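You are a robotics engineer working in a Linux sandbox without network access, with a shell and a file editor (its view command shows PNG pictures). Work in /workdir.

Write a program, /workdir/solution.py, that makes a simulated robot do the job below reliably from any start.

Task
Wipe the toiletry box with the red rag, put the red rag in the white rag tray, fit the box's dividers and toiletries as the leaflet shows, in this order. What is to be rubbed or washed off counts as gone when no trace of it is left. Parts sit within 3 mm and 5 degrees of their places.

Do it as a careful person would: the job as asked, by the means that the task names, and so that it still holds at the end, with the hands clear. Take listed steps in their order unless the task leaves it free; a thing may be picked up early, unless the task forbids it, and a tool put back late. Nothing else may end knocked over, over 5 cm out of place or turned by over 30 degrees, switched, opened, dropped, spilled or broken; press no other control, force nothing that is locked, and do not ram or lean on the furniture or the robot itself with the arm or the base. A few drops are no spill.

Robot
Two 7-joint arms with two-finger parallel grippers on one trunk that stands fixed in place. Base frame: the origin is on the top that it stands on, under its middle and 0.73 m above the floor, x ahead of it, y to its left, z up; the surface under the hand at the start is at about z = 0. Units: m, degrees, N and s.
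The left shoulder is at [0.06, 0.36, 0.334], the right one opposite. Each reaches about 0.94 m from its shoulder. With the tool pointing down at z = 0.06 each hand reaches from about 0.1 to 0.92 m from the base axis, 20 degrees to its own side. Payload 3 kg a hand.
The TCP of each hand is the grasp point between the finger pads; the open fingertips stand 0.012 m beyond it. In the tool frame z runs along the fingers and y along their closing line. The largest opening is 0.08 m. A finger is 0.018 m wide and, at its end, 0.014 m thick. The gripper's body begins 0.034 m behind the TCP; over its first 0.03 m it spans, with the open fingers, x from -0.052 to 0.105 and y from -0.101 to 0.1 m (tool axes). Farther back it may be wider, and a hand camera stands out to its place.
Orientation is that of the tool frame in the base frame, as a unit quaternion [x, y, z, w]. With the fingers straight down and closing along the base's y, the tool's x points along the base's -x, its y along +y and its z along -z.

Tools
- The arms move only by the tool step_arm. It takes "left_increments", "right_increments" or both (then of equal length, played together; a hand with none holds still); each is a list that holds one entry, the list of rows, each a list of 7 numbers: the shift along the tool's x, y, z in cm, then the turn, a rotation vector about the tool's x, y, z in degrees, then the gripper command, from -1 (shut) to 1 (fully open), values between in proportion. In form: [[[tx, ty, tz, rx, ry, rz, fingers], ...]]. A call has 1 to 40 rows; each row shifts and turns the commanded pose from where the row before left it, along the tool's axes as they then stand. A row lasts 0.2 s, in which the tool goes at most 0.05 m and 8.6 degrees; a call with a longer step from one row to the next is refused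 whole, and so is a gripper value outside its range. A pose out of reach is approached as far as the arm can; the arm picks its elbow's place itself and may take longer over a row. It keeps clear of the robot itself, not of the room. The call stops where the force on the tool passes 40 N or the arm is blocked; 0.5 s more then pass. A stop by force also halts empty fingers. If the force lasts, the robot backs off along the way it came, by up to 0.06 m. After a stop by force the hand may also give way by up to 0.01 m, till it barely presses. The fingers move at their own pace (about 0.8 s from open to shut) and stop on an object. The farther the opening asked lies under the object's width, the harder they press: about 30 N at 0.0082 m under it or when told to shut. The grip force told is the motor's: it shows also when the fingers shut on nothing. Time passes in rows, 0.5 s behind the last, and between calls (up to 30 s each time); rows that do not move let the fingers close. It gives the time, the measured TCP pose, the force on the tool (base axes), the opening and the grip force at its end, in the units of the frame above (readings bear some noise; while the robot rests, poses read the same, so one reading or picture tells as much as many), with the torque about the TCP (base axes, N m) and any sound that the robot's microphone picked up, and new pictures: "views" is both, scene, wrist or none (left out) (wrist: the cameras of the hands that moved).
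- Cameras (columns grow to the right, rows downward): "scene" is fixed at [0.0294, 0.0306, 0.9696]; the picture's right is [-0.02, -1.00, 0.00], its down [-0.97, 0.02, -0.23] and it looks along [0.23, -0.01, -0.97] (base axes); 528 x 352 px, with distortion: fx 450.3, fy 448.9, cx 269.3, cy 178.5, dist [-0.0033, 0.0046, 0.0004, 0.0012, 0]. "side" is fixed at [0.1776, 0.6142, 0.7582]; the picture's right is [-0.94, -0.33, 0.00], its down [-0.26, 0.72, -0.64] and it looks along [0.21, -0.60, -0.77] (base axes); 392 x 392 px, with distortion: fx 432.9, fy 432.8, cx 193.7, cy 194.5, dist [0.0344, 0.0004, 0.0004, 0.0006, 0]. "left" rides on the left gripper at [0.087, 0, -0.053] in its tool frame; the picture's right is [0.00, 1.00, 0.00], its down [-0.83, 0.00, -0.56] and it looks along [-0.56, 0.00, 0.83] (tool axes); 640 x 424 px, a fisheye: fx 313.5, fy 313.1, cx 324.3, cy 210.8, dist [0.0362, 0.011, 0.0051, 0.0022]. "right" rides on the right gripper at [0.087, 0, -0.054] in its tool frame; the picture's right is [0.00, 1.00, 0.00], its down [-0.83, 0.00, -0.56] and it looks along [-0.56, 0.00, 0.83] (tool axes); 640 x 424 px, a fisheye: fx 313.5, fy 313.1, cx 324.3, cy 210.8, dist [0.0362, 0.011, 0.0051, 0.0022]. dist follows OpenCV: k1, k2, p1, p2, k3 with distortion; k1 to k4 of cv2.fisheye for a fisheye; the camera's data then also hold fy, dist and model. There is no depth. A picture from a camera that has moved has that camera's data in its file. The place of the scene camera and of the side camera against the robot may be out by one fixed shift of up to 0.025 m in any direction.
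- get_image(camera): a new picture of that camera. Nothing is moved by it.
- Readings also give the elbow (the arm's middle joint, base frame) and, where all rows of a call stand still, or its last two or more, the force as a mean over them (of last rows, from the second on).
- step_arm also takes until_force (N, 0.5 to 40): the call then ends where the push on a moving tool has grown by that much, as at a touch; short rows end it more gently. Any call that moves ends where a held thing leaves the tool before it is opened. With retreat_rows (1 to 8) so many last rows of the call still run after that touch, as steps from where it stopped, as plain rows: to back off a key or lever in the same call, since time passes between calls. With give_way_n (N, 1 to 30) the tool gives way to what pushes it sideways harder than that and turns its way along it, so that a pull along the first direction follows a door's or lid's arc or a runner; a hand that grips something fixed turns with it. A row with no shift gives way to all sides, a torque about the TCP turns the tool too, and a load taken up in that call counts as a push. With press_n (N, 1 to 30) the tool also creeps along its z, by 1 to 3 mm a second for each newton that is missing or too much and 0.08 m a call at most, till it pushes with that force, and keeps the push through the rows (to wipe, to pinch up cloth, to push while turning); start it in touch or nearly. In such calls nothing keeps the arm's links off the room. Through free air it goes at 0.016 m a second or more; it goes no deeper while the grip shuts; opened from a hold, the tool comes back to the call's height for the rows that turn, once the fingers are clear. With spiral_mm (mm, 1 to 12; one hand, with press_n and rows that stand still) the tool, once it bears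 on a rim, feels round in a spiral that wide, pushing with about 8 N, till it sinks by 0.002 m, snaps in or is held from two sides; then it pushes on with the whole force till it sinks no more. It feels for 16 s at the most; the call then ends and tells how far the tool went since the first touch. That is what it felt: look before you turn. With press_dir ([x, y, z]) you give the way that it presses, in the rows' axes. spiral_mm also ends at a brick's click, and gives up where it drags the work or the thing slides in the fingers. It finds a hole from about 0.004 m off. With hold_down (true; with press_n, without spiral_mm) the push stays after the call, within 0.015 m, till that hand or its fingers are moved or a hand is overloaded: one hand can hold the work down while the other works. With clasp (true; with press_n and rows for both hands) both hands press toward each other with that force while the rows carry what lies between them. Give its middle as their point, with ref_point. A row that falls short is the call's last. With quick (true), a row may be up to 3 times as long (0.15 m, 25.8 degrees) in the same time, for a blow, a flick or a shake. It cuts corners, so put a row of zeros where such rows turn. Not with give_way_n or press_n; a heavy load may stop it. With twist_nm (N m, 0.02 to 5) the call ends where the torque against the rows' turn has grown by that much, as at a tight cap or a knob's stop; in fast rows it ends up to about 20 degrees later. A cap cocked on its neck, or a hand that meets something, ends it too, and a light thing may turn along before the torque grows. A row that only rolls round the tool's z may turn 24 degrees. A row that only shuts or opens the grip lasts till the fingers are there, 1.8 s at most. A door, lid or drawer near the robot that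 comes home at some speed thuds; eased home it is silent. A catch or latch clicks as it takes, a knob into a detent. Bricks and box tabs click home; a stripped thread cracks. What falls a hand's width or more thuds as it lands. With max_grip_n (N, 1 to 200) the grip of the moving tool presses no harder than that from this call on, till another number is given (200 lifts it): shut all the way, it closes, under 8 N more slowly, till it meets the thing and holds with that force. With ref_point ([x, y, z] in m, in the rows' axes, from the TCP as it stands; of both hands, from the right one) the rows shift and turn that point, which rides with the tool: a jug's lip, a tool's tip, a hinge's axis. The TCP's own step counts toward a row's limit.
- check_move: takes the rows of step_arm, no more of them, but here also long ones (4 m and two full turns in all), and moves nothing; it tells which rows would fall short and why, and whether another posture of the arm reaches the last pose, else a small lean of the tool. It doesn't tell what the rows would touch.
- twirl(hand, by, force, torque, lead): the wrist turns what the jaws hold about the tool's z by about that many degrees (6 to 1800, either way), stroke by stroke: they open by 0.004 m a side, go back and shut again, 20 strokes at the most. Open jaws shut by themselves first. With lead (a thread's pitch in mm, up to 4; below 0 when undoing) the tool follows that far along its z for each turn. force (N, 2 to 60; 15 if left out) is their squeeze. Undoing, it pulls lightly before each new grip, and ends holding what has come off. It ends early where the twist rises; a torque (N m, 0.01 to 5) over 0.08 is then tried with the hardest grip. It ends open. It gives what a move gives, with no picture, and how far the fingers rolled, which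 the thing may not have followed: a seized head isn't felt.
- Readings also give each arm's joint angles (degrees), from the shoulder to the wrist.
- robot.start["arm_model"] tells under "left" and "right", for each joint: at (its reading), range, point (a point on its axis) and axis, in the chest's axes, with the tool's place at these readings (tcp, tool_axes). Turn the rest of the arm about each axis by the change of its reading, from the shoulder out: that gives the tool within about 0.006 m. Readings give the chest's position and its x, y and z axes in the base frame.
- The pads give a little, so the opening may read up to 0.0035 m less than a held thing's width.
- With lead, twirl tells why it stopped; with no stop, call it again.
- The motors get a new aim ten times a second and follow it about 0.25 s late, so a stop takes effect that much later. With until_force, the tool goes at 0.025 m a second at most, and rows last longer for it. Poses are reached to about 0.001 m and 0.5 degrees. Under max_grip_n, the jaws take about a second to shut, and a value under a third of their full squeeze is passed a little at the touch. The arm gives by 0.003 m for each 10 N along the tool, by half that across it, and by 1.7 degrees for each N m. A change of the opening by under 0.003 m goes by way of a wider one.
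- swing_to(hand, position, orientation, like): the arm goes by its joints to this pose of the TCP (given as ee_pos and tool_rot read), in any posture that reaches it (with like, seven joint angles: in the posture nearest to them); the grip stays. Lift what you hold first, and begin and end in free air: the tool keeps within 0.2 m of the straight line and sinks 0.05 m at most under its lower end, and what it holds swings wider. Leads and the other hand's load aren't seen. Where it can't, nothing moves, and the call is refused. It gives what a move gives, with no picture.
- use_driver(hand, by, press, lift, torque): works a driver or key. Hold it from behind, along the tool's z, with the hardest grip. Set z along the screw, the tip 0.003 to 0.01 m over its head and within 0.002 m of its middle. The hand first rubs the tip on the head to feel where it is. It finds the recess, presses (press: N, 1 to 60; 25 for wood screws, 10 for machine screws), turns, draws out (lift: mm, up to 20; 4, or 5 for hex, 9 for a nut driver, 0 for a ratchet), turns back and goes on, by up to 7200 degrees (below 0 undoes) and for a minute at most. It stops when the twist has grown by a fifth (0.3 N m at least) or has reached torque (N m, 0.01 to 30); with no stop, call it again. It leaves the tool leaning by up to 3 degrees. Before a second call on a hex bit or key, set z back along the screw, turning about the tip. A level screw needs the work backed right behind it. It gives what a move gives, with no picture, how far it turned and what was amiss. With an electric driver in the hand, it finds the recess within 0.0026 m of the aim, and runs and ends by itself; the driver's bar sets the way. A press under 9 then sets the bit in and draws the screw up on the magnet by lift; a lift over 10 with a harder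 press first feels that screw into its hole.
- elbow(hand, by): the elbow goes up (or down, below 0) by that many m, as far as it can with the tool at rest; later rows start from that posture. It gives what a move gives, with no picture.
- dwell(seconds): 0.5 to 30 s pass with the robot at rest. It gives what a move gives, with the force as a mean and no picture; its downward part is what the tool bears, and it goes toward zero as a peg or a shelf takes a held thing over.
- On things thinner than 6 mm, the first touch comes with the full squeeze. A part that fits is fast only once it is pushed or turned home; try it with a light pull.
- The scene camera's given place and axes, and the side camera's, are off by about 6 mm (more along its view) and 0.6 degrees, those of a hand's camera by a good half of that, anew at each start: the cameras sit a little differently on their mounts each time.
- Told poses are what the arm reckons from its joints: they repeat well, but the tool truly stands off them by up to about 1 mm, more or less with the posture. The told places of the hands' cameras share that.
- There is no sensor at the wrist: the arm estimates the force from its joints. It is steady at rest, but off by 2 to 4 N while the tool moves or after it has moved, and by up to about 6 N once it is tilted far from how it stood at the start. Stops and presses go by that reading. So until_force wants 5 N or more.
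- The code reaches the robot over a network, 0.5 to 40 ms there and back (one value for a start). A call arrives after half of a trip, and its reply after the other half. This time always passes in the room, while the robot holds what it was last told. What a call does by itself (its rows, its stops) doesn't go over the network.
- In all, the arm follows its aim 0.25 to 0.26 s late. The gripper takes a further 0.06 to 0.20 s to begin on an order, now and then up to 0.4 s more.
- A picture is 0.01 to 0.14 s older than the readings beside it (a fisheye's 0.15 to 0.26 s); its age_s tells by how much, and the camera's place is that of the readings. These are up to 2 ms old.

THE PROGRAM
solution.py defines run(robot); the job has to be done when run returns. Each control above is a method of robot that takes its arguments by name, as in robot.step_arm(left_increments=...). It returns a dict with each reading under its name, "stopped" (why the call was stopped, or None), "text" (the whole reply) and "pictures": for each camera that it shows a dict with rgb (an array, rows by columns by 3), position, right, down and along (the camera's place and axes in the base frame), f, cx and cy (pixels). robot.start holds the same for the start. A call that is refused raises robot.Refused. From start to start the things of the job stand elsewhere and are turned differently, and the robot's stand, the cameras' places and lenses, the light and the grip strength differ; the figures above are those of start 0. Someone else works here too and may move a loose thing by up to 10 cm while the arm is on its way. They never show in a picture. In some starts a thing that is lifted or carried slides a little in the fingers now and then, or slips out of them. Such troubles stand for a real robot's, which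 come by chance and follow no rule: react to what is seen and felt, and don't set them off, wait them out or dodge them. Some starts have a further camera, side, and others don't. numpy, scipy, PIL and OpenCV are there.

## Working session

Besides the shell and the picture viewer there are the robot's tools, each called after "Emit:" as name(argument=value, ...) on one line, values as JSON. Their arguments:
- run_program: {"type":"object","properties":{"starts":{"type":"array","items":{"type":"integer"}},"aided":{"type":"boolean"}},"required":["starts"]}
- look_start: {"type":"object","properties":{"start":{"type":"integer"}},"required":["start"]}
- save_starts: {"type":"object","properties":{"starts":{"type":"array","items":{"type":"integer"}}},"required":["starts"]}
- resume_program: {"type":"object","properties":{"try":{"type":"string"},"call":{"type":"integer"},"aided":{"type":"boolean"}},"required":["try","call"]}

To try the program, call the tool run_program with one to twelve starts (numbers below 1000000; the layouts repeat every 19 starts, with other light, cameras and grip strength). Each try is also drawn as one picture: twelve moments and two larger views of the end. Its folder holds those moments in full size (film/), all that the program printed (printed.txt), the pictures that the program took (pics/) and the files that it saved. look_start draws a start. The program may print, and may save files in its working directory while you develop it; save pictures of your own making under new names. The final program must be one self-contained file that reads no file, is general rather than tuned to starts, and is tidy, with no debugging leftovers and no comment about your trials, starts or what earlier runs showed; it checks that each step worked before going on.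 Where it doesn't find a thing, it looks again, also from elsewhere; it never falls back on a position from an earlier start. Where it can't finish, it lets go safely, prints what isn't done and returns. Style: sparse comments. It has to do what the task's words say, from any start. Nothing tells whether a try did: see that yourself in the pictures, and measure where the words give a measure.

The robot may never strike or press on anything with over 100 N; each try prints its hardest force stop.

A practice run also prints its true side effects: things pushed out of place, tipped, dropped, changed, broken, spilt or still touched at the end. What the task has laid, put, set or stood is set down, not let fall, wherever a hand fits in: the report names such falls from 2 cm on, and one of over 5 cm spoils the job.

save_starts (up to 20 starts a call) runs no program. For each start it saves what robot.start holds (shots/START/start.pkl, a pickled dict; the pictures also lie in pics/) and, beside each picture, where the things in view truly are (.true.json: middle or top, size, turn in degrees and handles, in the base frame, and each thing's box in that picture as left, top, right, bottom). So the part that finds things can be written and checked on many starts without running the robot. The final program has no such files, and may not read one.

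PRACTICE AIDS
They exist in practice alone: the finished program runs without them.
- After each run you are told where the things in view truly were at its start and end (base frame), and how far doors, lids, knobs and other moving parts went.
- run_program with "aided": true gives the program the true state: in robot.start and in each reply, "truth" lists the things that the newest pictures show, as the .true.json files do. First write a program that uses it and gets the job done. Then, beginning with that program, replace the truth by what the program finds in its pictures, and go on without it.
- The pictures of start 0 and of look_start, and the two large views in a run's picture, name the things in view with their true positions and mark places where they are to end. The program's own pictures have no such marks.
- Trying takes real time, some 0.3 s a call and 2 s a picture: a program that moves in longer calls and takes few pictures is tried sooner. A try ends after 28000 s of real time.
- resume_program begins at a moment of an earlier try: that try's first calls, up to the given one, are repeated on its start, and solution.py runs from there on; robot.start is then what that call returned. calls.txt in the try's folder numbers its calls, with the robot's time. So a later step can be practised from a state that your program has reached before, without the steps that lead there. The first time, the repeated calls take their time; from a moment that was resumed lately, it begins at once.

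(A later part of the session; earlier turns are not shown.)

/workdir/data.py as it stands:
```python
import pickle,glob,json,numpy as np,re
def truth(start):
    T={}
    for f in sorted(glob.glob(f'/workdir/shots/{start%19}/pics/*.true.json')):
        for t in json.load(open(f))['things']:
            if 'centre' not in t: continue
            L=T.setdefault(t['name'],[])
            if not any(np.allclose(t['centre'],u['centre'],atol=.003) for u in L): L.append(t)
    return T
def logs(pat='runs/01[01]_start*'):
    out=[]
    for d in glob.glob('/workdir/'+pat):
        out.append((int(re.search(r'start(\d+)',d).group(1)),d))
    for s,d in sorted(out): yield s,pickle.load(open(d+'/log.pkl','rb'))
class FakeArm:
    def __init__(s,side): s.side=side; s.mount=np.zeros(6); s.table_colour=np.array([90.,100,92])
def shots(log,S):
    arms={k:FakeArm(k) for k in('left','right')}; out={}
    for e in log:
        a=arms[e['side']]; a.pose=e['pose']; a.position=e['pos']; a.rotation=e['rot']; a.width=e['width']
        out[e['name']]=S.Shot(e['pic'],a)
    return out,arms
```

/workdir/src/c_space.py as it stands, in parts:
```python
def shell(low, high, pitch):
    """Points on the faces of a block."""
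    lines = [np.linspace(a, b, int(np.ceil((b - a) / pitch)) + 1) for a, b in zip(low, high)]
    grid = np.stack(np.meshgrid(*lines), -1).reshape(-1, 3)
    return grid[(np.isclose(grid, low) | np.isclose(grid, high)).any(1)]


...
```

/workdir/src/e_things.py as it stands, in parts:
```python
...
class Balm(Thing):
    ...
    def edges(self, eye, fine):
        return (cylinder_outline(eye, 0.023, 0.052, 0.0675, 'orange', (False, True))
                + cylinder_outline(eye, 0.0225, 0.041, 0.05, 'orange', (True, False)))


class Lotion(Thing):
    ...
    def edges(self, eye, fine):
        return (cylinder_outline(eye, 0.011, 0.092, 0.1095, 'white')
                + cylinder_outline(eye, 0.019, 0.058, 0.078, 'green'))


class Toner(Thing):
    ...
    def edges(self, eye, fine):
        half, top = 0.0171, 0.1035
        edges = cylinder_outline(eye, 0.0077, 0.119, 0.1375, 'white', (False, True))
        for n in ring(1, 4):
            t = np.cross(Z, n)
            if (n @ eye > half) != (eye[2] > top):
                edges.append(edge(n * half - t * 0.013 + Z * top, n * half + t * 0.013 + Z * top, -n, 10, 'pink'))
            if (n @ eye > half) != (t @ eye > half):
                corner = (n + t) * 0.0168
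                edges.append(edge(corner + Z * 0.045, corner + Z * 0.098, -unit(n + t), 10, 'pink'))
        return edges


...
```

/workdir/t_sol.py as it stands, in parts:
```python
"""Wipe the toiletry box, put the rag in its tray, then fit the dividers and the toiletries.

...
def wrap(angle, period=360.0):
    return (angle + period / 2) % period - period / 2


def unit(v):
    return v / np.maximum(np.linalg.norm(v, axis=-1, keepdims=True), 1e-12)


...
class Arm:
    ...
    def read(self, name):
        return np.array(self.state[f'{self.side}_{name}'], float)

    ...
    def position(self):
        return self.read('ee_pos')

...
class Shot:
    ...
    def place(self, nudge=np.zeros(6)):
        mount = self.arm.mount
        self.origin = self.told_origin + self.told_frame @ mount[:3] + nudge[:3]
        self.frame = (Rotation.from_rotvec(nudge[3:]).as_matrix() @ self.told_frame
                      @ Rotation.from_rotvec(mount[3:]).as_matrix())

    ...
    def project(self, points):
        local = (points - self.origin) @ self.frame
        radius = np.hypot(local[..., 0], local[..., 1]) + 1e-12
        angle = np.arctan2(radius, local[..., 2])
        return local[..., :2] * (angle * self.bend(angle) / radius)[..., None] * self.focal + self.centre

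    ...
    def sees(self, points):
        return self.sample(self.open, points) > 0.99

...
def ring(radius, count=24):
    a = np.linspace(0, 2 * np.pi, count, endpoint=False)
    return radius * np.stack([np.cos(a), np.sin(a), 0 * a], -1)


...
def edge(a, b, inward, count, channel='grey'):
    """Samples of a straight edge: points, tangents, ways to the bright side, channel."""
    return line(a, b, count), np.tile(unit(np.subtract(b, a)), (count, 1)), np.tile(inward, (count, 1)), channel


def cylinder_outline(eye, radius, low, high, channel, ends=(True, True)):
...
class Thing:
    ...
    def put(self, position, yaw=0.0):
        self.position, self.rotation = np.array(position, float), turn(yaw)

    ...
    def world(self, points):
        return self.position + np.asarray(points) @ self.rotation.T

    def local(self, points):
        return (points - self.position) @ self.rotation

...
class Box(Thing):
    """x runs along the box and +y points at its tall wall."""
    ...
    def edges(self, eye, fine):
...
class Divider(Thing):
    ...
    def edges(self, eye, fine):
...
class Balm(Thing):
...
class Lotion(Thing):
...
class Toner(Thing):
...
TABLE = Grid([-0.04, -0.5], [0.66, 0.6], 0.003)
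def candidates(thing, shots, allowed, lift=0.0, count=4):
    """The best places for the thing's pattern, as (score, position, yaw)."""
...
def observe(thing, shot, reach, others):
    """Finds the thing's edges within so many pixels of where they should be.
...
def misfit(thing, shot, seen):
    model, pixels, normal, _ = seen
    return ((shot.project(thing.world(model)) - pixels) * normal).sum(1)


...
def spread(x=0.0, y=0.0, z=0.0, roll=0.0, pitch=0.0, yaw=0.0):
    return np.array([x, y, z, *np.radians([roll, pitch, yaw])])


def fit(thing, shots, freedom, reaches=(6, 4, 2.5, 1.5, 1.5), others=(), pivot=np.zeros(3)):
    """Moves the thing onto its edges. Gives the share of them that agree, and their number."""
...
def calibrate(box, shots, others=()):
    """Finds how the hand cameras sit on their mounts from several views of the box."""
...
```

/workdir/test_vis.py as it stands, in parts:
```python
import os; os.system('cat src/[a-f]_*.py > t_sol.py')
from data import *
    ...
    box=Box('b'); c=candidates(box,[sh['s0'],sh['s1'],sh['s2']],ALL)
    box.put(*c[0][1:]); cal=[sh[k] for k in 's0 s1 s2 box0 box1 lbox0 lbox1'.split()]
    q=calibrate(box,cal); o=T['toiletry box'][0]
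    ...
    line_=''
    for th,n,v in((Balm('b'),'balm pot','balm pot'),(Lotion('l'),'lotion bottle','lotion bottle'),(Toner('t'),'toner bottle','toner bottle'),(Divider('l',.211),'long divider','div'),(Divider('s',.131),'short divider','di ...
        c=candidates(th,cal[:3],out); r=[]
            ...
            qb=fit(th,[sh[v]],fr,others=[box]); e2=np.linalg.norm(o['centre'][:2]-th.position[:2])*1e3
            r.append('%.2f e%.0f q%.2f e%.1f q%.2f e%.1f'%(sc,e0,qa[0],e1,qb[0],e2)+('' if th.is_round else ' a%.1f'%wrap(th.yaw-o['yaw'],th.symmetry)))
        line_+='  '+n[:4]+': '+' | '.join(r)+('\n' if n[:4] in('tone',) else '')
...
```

```bash
cd /workdir && sed -i 's/    grid = np.stack(np.meshgrid(\*lines), -1).reshape(-1, 3)/    grid = np.stack(np.meshgrid(*lines), -1).reshape(-1, len(low))/' src/c_space.py && python3 test_vis.py
```

```text
== 1 box [0.8 0.4 0.4 0.4] [ 0.  -1.5 -0.1] 0.25 [98 95 89 87 94 82 89] [-0.4  2.2 -4.7  2.3  2.6 -6.1] [-3.4  1.8 -1.3  1.6  6.7 -1.9] 1.8s
  balm: 0.86 e5 q0.44 e3.4 q0.70 e0.8  loti: 0.83 e2 q0.59 e0.6 q0.78 e0.4  tone: 0.86 e1 q0.58 e0.8 q0.64 e0.9 a0.6
  long: 0.76 e1 q1.00 e0.7 q0.92 e0.3 a0.1 | 0.37 X q0.60 | 0.36 X q0.62 | 0.35 X q0.61  shor: 0.67 X q0.92 | 0.60 e3 q1.00 e0.8 q0.79 e0.1 a0.4 | 0.59 e4 q1.00 e1.1 q0.78 e0.6 a-0.1 | 0.46 X q0.37  whit: 0.76 e5 a0 | 0.63 e28 a0 | 0.62 e325 a36 | 0.61 e22 a0
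== 2 box [0.7 0.4 0.4] [-0.6  0.4  0. ] 0.56 [94 89 89 87 81 92 86] [-3.   0.7 -1.7  6.9  0.2  1. ] [ 4.7  1.5  2.   4.3 -2.2  8.4] 1.9s
  balm: 0.69 e4 q0.73 e1.7 q1.00 e1.5  loti: 0.79 e6 q0.61 e0.3 q0.92 e0.8  tone: 0.77 e1 q0.66 e1.2 q0.59 e1.7 a0.0
  long: 0.80 e5 q0.84 e1.7 q0.88 e1.7 a-0.2 | 0.49 X q0.52 | 0.49 X q0.50 | 0.49 X q0.57  shor: 0.85 e1 q0.86 e1.0 q0.73 e1.5 a-0.1 | 0.84 e4 q0.81 e1.1 q0.61 e1.4 a-0.3 | 0.58 X q0.73 | 0.56 X q0.77  whit: 0.74 e2 a-3 | 0.63 e386 a33 | 0.61 e26 a0 | 0.61 e390 a-60
== 3 box [0.9 0.6 0.5 0.5] [ 0.1 -0.8  0. ] 0.51 [97 97 87 95 92 94 93] [ 1.7  0.1  3.9  4.8  3.9 -5.8] [-0.2 -2.5 -3.  -6.3  3.7  0.7] 1.8s
  balm: 0.75 e3 q0.67 e1.2 q1.00 e1.0  loti: 0.84 e6 q0.55 e0.8 q0.57 e0.5  tone: 0.80 e1 q0.71 e0.4 q0.54 e0.2 a-0.4
  long: 0.84 e2 q1.00 e1.1 q1.00 e1.2 a-0.0 | 0.51 X q0.55 | 0.51 X q0.63 | 0.47 X q0.63  shor: 0.88 e3 q0.99 e1.1 q0.96 e1.5 a0.0 | 0.81 e1 q0.92 e0.9 q0.90 e0.7 a0.2 | 0.56 X q0.91 | 0.54 X q0.89  whit: 0.81 e5 a3 | 0.69 e28 a3 | 0.64 e384 a27 | 0.63 e26 a-3
== 4 box [0.9 0.5 0.5 0.5] [-0.9 -0.7 -0.4] -0.17 [96 94 93 76 82 88 93] [ 1.5  2.4 -2.  -2.4 -0.7 -2.3] [ 0.2  0.2  3.4 -3.4 -1.1  3.7] 1.7s
  balm: 0.91 e4 q0.54 e3.5 q0.65 e0.5  loti: 0.80 e3 q0.64 e2.4 q0.58 e2.4  tone: 0.79 e3 q0.65 e2.9 q0.54 e2.5 a0.5 | 0.55 X q0.19
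  long: 0.79 e4 q1.00 e2.6 q0.83 e2.2 a0.2 | 0.46 X q0.59 | 0.43 X q0.60 | 0.43 X q0.61  shor: 0.78 e1 q0.98 e2.0 q0.77 e1.5 a-0.0 | 0.77 e2 q0.97 e2.3 q0.69 e1.7 a-0.1 | 0.64 X q0.91 | 0.62 X q0.38  whit: 0.77 e2 a-1 | 0.62 e25 a-1 | 0.62 e26 a17 | 0.61 e390 a-46
== 5 box [0.9 0.5 0.5 0.5] [ 0.3 -1.7 -0.3] 0.35 [92 93 93 82 89 80 90] [-0.   0.7 -3.2 -1.1 -3.2  0.8] [ 0.9  2.2  0.8 -1.9 -5.  -7.6] 1.8s
  balm: 0.70 e4 q0.67 e0.4 q0.97 e0.8  loti: 0.84 e1 q0.63 e0.9 q0.60 e0.7  tone: 0.80 e1 q0.68 e0.3 q0.60 e0.7 a-0.0
  long: 0.86 e0 q0.98 e1.2 q0.91 e1.4 a-0.4 | 0.52 X q0.59 | 0.50 X q0.63 | 0.48 X q0.65  shor: 0.89 e2 q0.99 e0.9 q0.95 e1.2 a-0.4 | 0.81 e1 q1.00 e0.9 q0.96 e1.3 a-0.4 | 0.76 X q0.44 | 0.56 X q0.88  whit: 0.72 e5 a0 | 0.62 e380 a-48 | 0.61 e26 a0 | 0.61 e379 a36
== 6 box [0.9 0.5 0.5 0.4] [0.9 0.3 0.1] -0.38 [97 97 92 85 90 91 82] [-3.4 -1.8 -2.4 -2.8  5.6  1.3] [-0.1  1.9  3.3  0.9  2.  -1.8] 1.6s
  balm: 0.70 e5 q0.56 e1.3 q0.92 e1.1  loti: 0.82 e1 q0.61 e1.0 q0.56 e1.0  tone: 0.79 e5 q0.58 e3.0 q0.48 e2.0 a0.5 | 0.53 X q0.28
  long: 0.76 e2 q0.96 e1.3 q0.94 e1.6 a0.0 | 0.46 X q0.61 | 0.46 X q0.61 | 0.43 X q0.26  shor: 0.79 e2 q0.99 e0.6 q0.99 e0.6 a0.0 | 0.78 e2 q1.00 e1.0 q0.97 e1.0 a0.0 | 0.75 X q0.41 | 0.63 X q0.85  whit: 0.85 e5 a1 | 0.72 e30 a1 | 0.69 e22 a-2 | 0.65 e56 a1
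== 8 box [0.9 0.5 0.5 0.4] [-0.4 -0.8 -0.2] -0.27 [91 97 88 95 87 87 84] [-1.3 -0.1 -4.5  2.9  9.5 -1.2] [ 2.   1.8 -3.4 -4.4 -6.1  0.5] 1.6s
  balm: 0.60 e4 q0.72 e1.7 q1.00 e1.2  loti: 0.82 e6 q0.58 e0.5 q0.48 e1.9  tone: 0.80 e2 q0.72 e1.8 q0.45 e0.9 a-0.3
  long: 0.75 e4 q0.99 e0.6 q1.00 e0.2 a-0.0 | 0.49 X q0.57 | 0.48 X q0.66 | 0.46 X q0.66  shor: 0.83 e3 q0.99 e1.1 q1.00 e0.8 a-0.0 | 0.80 e1 q1.00 e0.6 q0.97 e0.6 a-0.1 | 0.57 X q0.88 | 0.54 X q0.89  whit: 0.76 e4 a-3 | 0.64 e386 a33 | 0.62 e29 a0 | 0.61 e387 a-60
== 9 box [0.8 0.5 0.5 0.5] [-0.   0.2 -0.1] -0.02 [97 94 88 84 92 95 90] [ 2.4 -1.  -1.4  4.7  0.9  3.4] [ 2.5  0.4 -3.   1.7  6.6  5.2] 1.6s
  balm: 0.93 e2 q0.62 e0.4 q0.67 e1.8  loti: 0.85 e3 q0.66 e0.8 q0.72 e0.7  tone: 0.90 e2 q0.74 e1.0 q0.68 e0.7 a0.1
  long: 0.74 e2 q0.97 e1.0 q0.81 e0.8 a-0.3 | 0.43 X q0.56 | 0.41 X q0.57 | 0.38 X q0.24  shor: 0.72 e3 q0.96 e0.8 q0.72 e0.2 a-0.7 | 0.67 e3 q0.96 e1.1 q0.77 e0.5 a-0.5 | 0.67 X q0.39 | 0.60 X q0.85  whit: 0.75 e3 a-3 | 0.63 e373 a30 | 0.63 e29 a3 | 0.61 e384 a-60
== 10 box [0.7 0.4 0.4 0.4] [ 1.   0.8 -0. ] -0.02 [98 94 91 88 90 91 86] [-1.9 -1.2  2.9  1.7 -8.   1.3] [ 4.   2.  -7.6  1.8 -6.2  2.5] 1.6s
  balm: 0.87 e4 q0.53 e2.7 q0.75 e2.0  loti: 0.81 e4 q0.59 e1.4 q0.61 e1.3  tone: 0.84 e1 q0.74 e2.5 q0.70 e2.1 a-4.5
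  long: 0.85 e1 q1.00 e1.5 q0.93 e1.4 a0.3 | 0.48 X q0.61 | 0.48 X q0.59 | 0.47 X q0.60  shor: 0.82 e2 q1.00 e1.1 q0.90 e1.2 a0.3 | 0.78 e4 q0.99 e1.3 q0.95 e1.2 a0.2 | 0.76 X q0.51 | 0.62 X q0.90  whit: 0.75 e5 a0 | 0.63 e380 a-45 | 0.62 e376 a39 | 0.61 e32 a-3
== 11 box [0.9 0.5 0.5 0.5] [-0.4  0.5 -0.1] 0.24 [91 93 90 88 88 91 91] [ 0.6  0.9 -7.9  1.6  3.5  1.7] [-3.4  3.6  1.9  6.2 -2.3 -1.6] 1.6s
  balm: 0.91 e3 q0.65 e1.9 q0.65 e2.0  loti: 0.86 e5 q0.55 e1.6 q0.59 e1.6  tone: 0.75 e1 q0.54 e1.6 q0.49 e0.8 a0.2 | 0.51 X q0.22
  long: 0.87 e2 q1.00 e1.7 q0.93 e1.3 a-0.4 | 0.51 X q0.62 | 0.50 X q0.61 | 0.49 X q0.60  shor: 0.86 e1 q1.00 e1.4 q0.79 e1.0 a-0.6 | 0.86 e2 q0.97 e1.7 q0.78 e1.2 a-0.4 | 0.60 X q0.89 | 0.57 X q0.91  whit: 0.74 e2 a-3 | 0.64 e384 a33 | 0.61 e29 a-3 | 0.61 e378 a-48
== 13 box [0.8 0.4 0.4 0.4] [-0.4  0.7 -0.3] 0.04 [96 96 95 93 85 91 83] [ 2.3  1.4  0.7  2.2 -0.4 -2.7] [ 0.9  1.  -6.7 -2.7  2.1 -2. ] 1.6s
  balm: 0.85 e4 q0.73 e1.8 q0.67 e2.9  loti: 0.82 e8 q0.68 e1.1 q0.62 e0.7  tone: 0.79 e3 q0.61 e1.6 q0.51 e0.6 a4.4 | 0.55 X q0.25
  long: 0.76 e3 q0.93 e1.4 q0.97 e1.2 a-0.3 | 0.51 X q0.60 | 0.51 X q0.54 | 0.50 X q0.58  shor: 0.89 e2 q0.90 e1.3 q0.85 e0.8 a-0.2 | 0.86 e3 q0.84 e1.5 q0.77 e1.1 a-0.1 | 0.54 X q0.36 | 0.51 X q0.84  whit: 0.74 e2 a0 | 0.63 e386 a30 | 0.61 e29 a3 | 0.61 e396 a84
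== 14 box [0.7 0.5 0.5 0.5] [-0.9 -0.8 -0.5] 0.03 [98 98 94 86 89 92 92] [-2.   1.3 -5.1 -0.1  0.9 -3.6] [ 1.4  0.1 -4.4  0.2  5.8 -0.4] 1.6s
  balm: 0.92 e5 q0.62 e2.6 q0.48 e2.8  loti: 0.85 e3 q0.60 e1.0 q0.53 e2.4  tone: 0.74 e1 q0.38 e2.5 q0.27 e2.4 a-43.2 | 0.65 X q0.36 | 0.53 X q0.15 | 0.51 X q0.42
  long: 0.83 e2 q0.93 e2.0 q0.96 e1.6 a0.3 | 0.50 X q0.53 | 0.50 X q0.58 | 0.48 X q0.56  shor: 0.84 e2 q0.99 e1.3 q0.99 e1.1 a0.3 | 0.82 e1 q0.98 e1.1 q1.00 e1.1 a0.4 | 0.63 X q0.80 | 0.59 X q0.82  whit: 0.75 e2 a0 | 0.63 e28 a3 | 0.63 e378 a30 | 0.62 e378 a81
== 16 box [0.9 0.6 0.6 0.5] [-1.1 -0.3  0.1] 0.02 [96 93 85 77 89 93 88] [-1.2  1.5  2.1  1.1 -0.6  4.6] [ 1.1 -2.8  0.2 -4.7 -2.5 -4.7] 1.6s
  balm: 0.66 e3 q0.75 e1.8 q0.80 e1.6  loti: 0.83 e6 q0.61 e1.2 q0.63 e0.8  tone: 0.81 e1 q0.75 e0.7 q0.62 e1.2 a-4.5
  long: 0.87 e1 q0.98 e1.0 q0.65 e0.6 a-0.3 | 0.52 X q0.65 | 0.51 X q0.55 | 0.50 X q0.67  shor: 0.88 e2 q0.91 e0.7 q0.59 e0.8 a-0.4 | 0.87 e0 q0.94 e0.8 q0.72 e0.5 a0.0 | 0.62 X q0.88 | 0.60 X q0.90  whit: 0.75 e2 a0 | 0.63 e385 a30 | 0.61 e27 a0 | 0.61 e395 a84
== 17 box [0.8 0.5 0.5 0.5] [ 0.5  0.3 -0.3] -0.61 [98 97 81 87 89 94 93] [-0.3  0.5 -5.3  4.1 -4.5  5.2] [ 1.3 -0.5 -5.2 -1.6 -2.8  1.1] 1.6s
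  balm: 0.92 e1 q0.68 e0.8 q0.67 e2.2  loti: 0.82 e3 q0.61 e1.3 q0.75 e1.1  tone: 0.78 e1 q0.56 e0.3 q0.66 e0.3 a0.3
  long: 0.62 e3 q0.99 e1.9 q0.92 e1.7 a-0.3 | 0.45 X q0.36 | 0.39 X q0.61 | 0.37 X q0.74  shor: 0.77 X q0.52 | 0.63 e3 q1.00 e1.7 q0.96 e1.6 a-0.4 | 0.62 e1 q1.00 e1.8 q0.87 e1.9 a-0.4 | 0.54 X q0.91  whit: 0.75 e4 a-3 | 0.63 e326 a30 | 0.62 e31 a3 | 0.61 e343 a81
== 18 box [0.7 0.4 0.4 0.4] [-0.9 -0.3 -0.1] 0.32 [96 90 92 76 83 87 92] [ 0.3 -0.7 -3.8  2.3  0.9  2.6] [ 1.3 -0.6 -3.5  2.9  0.4  2.6] 1.6s
  balm: 0.81 e5 q0.64 e1.7 q1.00 e0.6  loti: 0.84 e2 q0.66 e1.4 q0.68 e1.0  tone: 0.80 e3 q0.71 e1.7 q0.70 e2.1 a-1.9
  long: 0.75 e1 q1.00 e1.2 q0.89 e1.6 a-0.1 | 0.43 X q0.22 | 0.43 X q0.58 | 0.40 X q0.25  shor: 0.74 X q0.35 | 0.68 e2 q1.00 e1.1 q0.83 e1.2 a-0.3 | 0.65 X q0.88 | 0.62 e1 q0.98 e1.3 q0.84 e1.5 a0.1  whit: 0.78 e2 a-2 | 0.63 e382 a28 | 0.61 e398 a79 | 0.61 e29 a4
```

```bash
cd /workdir && cat > dbg.py <<'EOF'
import cv2,numpy as np
def draw(S,thing,shot,reach=2.5,others=(),size=250,half=None):
    seen=S.observe(thing,shot,reach,others); e=S.misfit(thing,shot,seen)
    parts=[p for p in thing.edges(thing.local(shot.origin),True) if len(p[0])]; allp=shot.project(thing.world(np.vstack([p[0] for p in parts])))
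    k=(allp>0).all(1)&(allp<shot.size).all(1); v=allp[k] if k.any() else allp
    c=(v.min(0)+v.max(0))/2; half=half or max((v.max(0)-v.min(0)).max()/2+8,20); f=size/2/half
    M=np.array([[f,0,size/2-f*c[0]],[0,f,size/2-f*c[1]]]); im=cv2.warpAffine(np.clip(shot.rgb[:,:,::-1],0,255).astype(np.uint8),M,(size,size),flags=cv2.INTER_CUBIC)
    for p in allp: cv2.circle(im,tuple(np.int32((p-c)*f+size/2+.5)),1,(255,0,0),-1)
    for p,r in zip(seen[1],e): cv2.circle(im,tuple(np.int32((p-c)*f+size/2+.5)),1,(0,255,0) if abs(r)<.8 else (0,0,255),-1)
    return im
def sheet(ims,cols,f='/workdir/v/m.png'):
    ims=list(ims)
    while len(ims)%cols: ims.append(ims[0]*0)
    cv2.imwrite(f,np.vstack([np.hstack(ims[i:i+cols]) for i in range(0,len(ims),cols)]))
EOF
cat > prep.py <<'EOF'
import os; os.system('cat src/[a-f]_*.py > t_sol.py')
from data import *
import t_sol as S, time
from t_sol import *
from dbg import *
np.set_printoptions(suppress=True,linewidth=220,precision=1)
ALL=np.ones(TABLE.points.shape[:2],bool)
def prepared(only=None):
    for s,log in logs():
        if only and s not in only: continue
        T=truth(s); sh,arms=shots(log,S); box=Box('b'); o=T['toiletry box'][0]; box.put([*o['centre'][:2],0],o['yaw'])
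        cal=[sh[k] for k in 's0 s1 s2 box0 box1 lbox0 lbox1'.split()]; calibrate(box,cal)
        for k in sh:
            if sh[k] not in cal: sh[k].place()
        yield s,T,sh,box
EOF
python3 - <<'EOF'
from prep import *
ims=[]
for s,T,sh,box in prepared([4,10,13,14,16]):
    row=[]
    for th,n in((Balm('b'),'balm pot'),(Lotion('l'),'lotion bottle'),(Toner('t'),'toner bottle')):
        o=T[n][0]; th.put([*o['centre'][:2],0],o['yaw']); fit(th,[sh[n]],spread(.01,.01,0,0,0,0 if th.is_round else 10),others=[box]); ims.append(draw(S,th,sh[n],size=256))
sheet([ims[3*j+i] for i in range(3) for j in range(5)],5)
EOF
```

```text
(no output)
```

View /workdir/v/m.png

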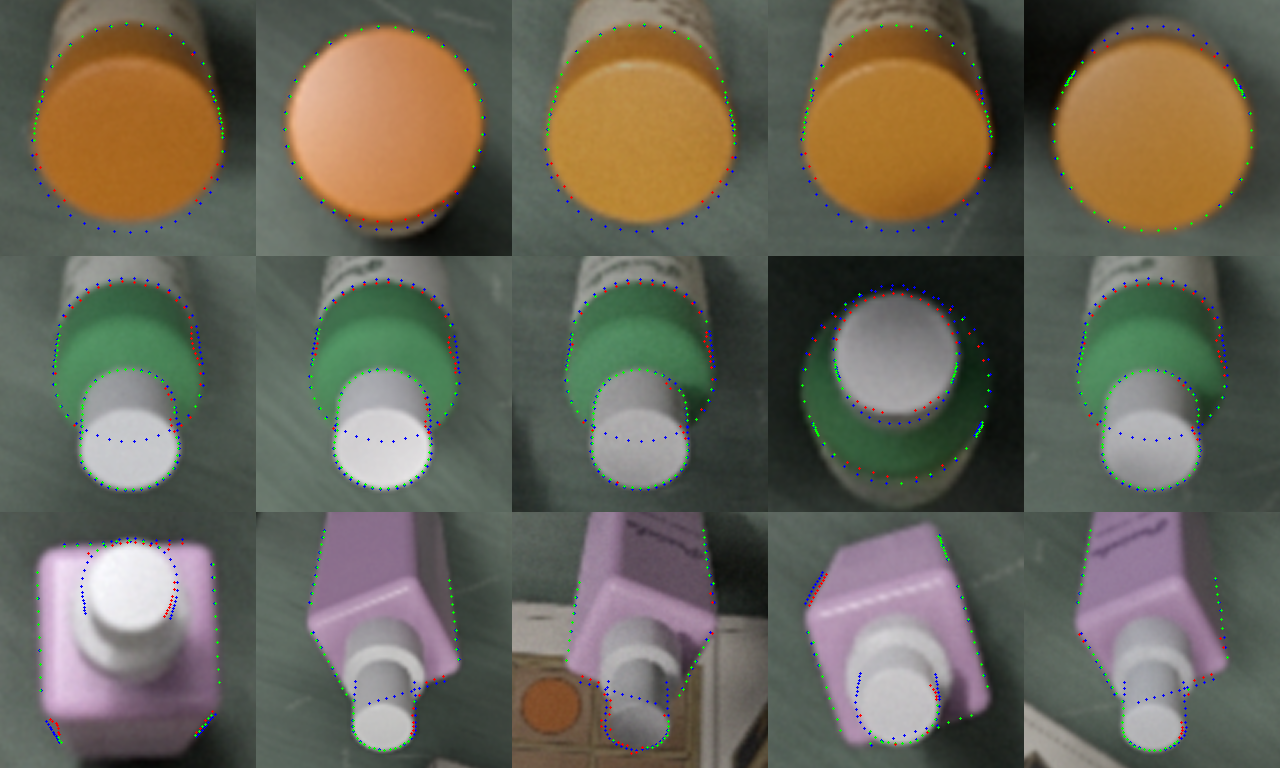

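```bash
cd /workdir && cat > tune.py <<'EOF'
from prep import *
import sys
D=list(prepared())
class B2(Balm):
    p=dict(r=.023,top=.0675,r2=.0225,lo=.045)
    def edges(s,eye,fine):
        p=s.p; return cylinder_outline(eye,p['r'],.054,p['top'],'orange',(False,True))+cylinder_outline(eye,p['r2'],p['lo'],p['lo']+.003,'orange',(True,False))
class L2(Lotion):
    p=dict(r=.011,lo=.092,top=.1095,r2=.019,lo2=.058,hi2=.078)
    def edges(s,eye,fine):
        p=s.p; return cylinder_outline(eye,p['r'],p['lo'],p['top'],'white')+cylinder_outline(eye,p['r2'],p['lo2'],p['hi2'],'green')
class T2(Toner):
    p=dict(half=.0171,top=.1035,c=.0165,r=.0077,t=.1375)
    def edges(s,eye,fine):
        p=s.p; half,top=p['half'],p['top']
        edges = cylinder_outline(eye, p['r'], 0.125, p['t'], 'white', (False, True))
        for n in ring(1, 4):
            t = np.cross(Z, n)
            if (n @ eye > half) != (eye[2] > top): edges.append(edge(n * half - t * 0.013 + Z * top, n * half + t * 0.013 + Z * top, -n, 10, 'pink'))
            if (n @ eye > half) != (t @ eye > half):
                corner = (n + t) * p['c']; edges.append(edge(corner + Z * 0.045, corner + Z * 0.098, -unit(n + t), 10, 'pink'))
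        return edges
for C,n in ((B2,'balm pot'),(L2,'lotion bottle'),(T2,'toner bottle')):
    th=C('x'); sets=[]
    for s,T,sh,box in D:
        o=T[n][0]; P=np.array([[*o['centre'][:2],th.height*.8]])
        v=[x for x in sh.values() if x.sees(P)[0] and np.linalg.norm(x.origin-P[0])<.3 and x.origin[2]>.2 and x.arm.side=='right']
        if v: sets.append((o,v,box))
    def score():
        tot=0;m=0;err=[]
        for o,v,box in sets:
            th.put([*o['centre'][:2],0],o['yaw']); fit(th,v,spread(.01,.01,0,0,0,0 if th.is_round else 10),(4,2,1.5),others=[box])
            err.append(np.linalg.norm(th.position[:2]-o['centre'][:2]))
            for x in v:
                p0=th.position.copy(); r0=th.rotation; fit(th,[x],spread(.0005,.0005),(1.5,))
                se=observe(th,x,1.5,[box]); e=misfit(th,x,se); tot+=np.exp(-e*e/.5).sum(); m+=se[3]; th.position,th.rotation=p0,r0
        return tot/m,np.mean(err)
    best=score(); print(n,best)
    for f in(1,.5):
        for k in C.p:
            d=f*(.0003 if k[0] in 'rc' or k=='half' else .0012)
            for sg in(1,-1):
                while True:
                    C.p[k]+=sg*d; sc=score()
                    if sc[0]>best[0]+.002: best=sc
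                    else: C.p[k]-=sg*d; break
    print(n,best,{k:round(v*1e3,2) for k,v in C.p.items()},flush=True)
EOF
time python3 tune.py
```

```text
balm pot (np.float64(0.6027684201719605), np.float64(0.0012288463668964646))
balm pot (np.float64(0.824290326502222), np.float64(0.0012185864475381398)) {'r': 22.7, 'top': 66.3, 'r2': 22.05, 'lo': 43.8}
lotion bottle (np.float64(0.4715235278053553), np.float64(0.0009184506291693782))
lotion bottle (np.float64(0.7316668856208953), np.float64(0.0009091869864098093)) {'r': 10.7, 'lo': 91.4, 'top': 108.9, 'r2': 18.4, 'lo2': 59.2, 'hi2': 80.4}
toner bottle (np.float64(0.5233971274988606), np.float64(0.001306053659689102))
toner bottle (np.float64(0.6567933550193389), np.float64(0.001152953588148372)) {'half': 17.1, 'top': 101.7, 'c': 16.35, 'r': 7.1, 't': 137.5}
real	0m21.130s
user	0m24.182s
sys	0m1.650s
```

```bash
cd /workdir && python3 - <<'EOF'
s=open('src/e_things.py').read()
s=s.replace("""        return (cylinder_outline(eye, 0.023, 0.052, 0.0675, 'orange', (False, True))
                + cylinder_outline(eye, 0.0225, 0.041, 0.05, 'orange', (True, False)))""","""        return (cylinder_outline(eye, 0.0227, 0.054, 0.0665, 'orange', (False, True))
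                + cylinder_outline(eye, 0.0221, 0.0438, 0.047, 'orange', (True, False)))""")
s=s.replace("""        return (cylinder_outline(eye, 0.011, 0.092, 0.1095, 'white')
                + cylinder_outline(eye, 0.019, 0.058, 0.078, 'green'))""","""        return (cylinder_outline(eye, 0.0107, 0.0915, 0.109, 'white')
                + cylinder_outline(eye, 0.0185, 0.059, 0.08, 'green'))""")
s=s.replace("half, top = 0.0171, 0.1035","half, top = 0.0171, 0.102").replace("cylinder_outline(eye, 0.0077, 0.119, 0.1375, 'white', (False, True))","cylinder_outline(eye, 0.0072, 0.125, 0.1375, 'white', (False, True))").replace("(n + t) * 0.0168","(n + t) * 0.01635")
open('src/e_things.py','w').write(s)
EOF
python3 - <<'EOF'
from prep import *
for s,T,sh,box in prepared():
    out=''
    sv=[sh['s0'],sh['s1'],sh['s2']]
    for th,n in((Balm('b'),'balm pot'),(Lotion('l'),'lotion bottle'),(Toner('t'),'toner bottle')):
        o=T[n][0]; c=candidates(th,sv,ALL); fr=spread(.01,.01,0,0,0,0 if th.is_round else 15)
        for v in (sv,[sh[n]]):
            res=[]
            for y in ([0] if th.is_round else range(0,90,15)):
                th.put(c[0][1],y); q=fit(th,v,fr,others=[box]); res.append((q[0],th.position.copy(),th.yaw))
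            q,p,y=max(res,key=lambda r:r[0])
            out+=' q%.2f e%.1f'%(q,np.linalg.norm(p[:2]-o['centre'][:2])*1e3)+('' if th.is_round else ' a%.1f'%wrap(y-o['yaw'],90))
        out+=' |'
    print(s,out)
EOF
```

```text
1  q0.67 e1.5 q0.89 e1.4 | q0.62 e0.6 q1.00 e0.6 | q0.74 e1.2 a-0.5 q0.68 e0.8 a0.8 |
2  q0.85 e2.0 q0.69 e2.0 | q0.75 e0.2 q0.99 e0.8 | q0.91 e0.9 a-0.5 q0.68 e1.7 a0.1 |
3  q0.89 e1.4 q1.00 e1.0 | q0.78 e1.2 q0.75 e1.2 | q0.82 e0.3 a-0.4 q0.72 e0.1 a-0.5 |
4  q0.83 e2.6 q0.85 e1.8 | q0.77 e2.4 q0.82 e2.1 | q0.84 e2.9 a2.6 q0.76 e2.6 a0.5 |
5  q0.86 e0.7 q1.00 e1.0 | q0.75 e0.4 q0.75 e0.2 | q0.82 e0.5 a0.2 q0.78 e0.5 a1.3 |
6  q0.89 e1.2 q1.00 e1.1 | q0.79 e0.7 q0.85 e0.8 | q0.63 e2.0 a-0.4 q0.84 e1.6 a0.4 |
8  q0.88 e2.2 q0.97 e1.2 | q0.77 e0.7 q0.26 e8.2 | q0.87 e1.7 a1.3 q0.86 e0.8 a-0.0 |
9  q0.76 e0.3 q0.96 e0.5 | q0.79 e0.8 q0.85 e0.4 | q0.73 e0.8 a1.3 q0.84 e0.4 a1.7 |
10  q0.93 e1.9 q0.86 e1.6 | q0.77 e1.2 q0.87 e1.2 | q0.84 e2.3 a0.6 q0.87 e2.0 a-0.5 |
11  q0.82 e1.7 q0.85 e1.4 | q0.76 e1.3 q0.77 e1.0 | q0.73 e1.2 a0.2 q0.76 e0.7 a0.4 |
13  q0.95 e1.2 q0.98 e1.3 | q0.81 e1.3 q0.80 e0.6 | q0.76 e0.7 a2.6 q0.68 e0.8 a0.5 |
14  q0.88 e2.0 q0.94 e2.0 | q0.87 e1.0 q0.85 e1.3 | q0.80 e2.1 a0.0 q0.84 e1.9 a-0.3 |
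16  q0.90 e2.2 q0.67 e1.0 | q0.81 e1.3 q0.83 e0.8 | q0.84 e0.6 a2.7 q0.81 e0.7 a-1.0 |
17  q0.96 e0.2 q1.00 e0.7 | q0.78 e1.2 q1.00 e1.0 | q0.87 e0.5 a0.3 q0.86 e0.8 a1.0 |
18  q0.96 e1.4 q1.00 e0.6 | q0.77 e1.1 q0.84 e0.8 | q0.79 e1.4 a1.6 q0.84 e1.8 a1.8 |
```

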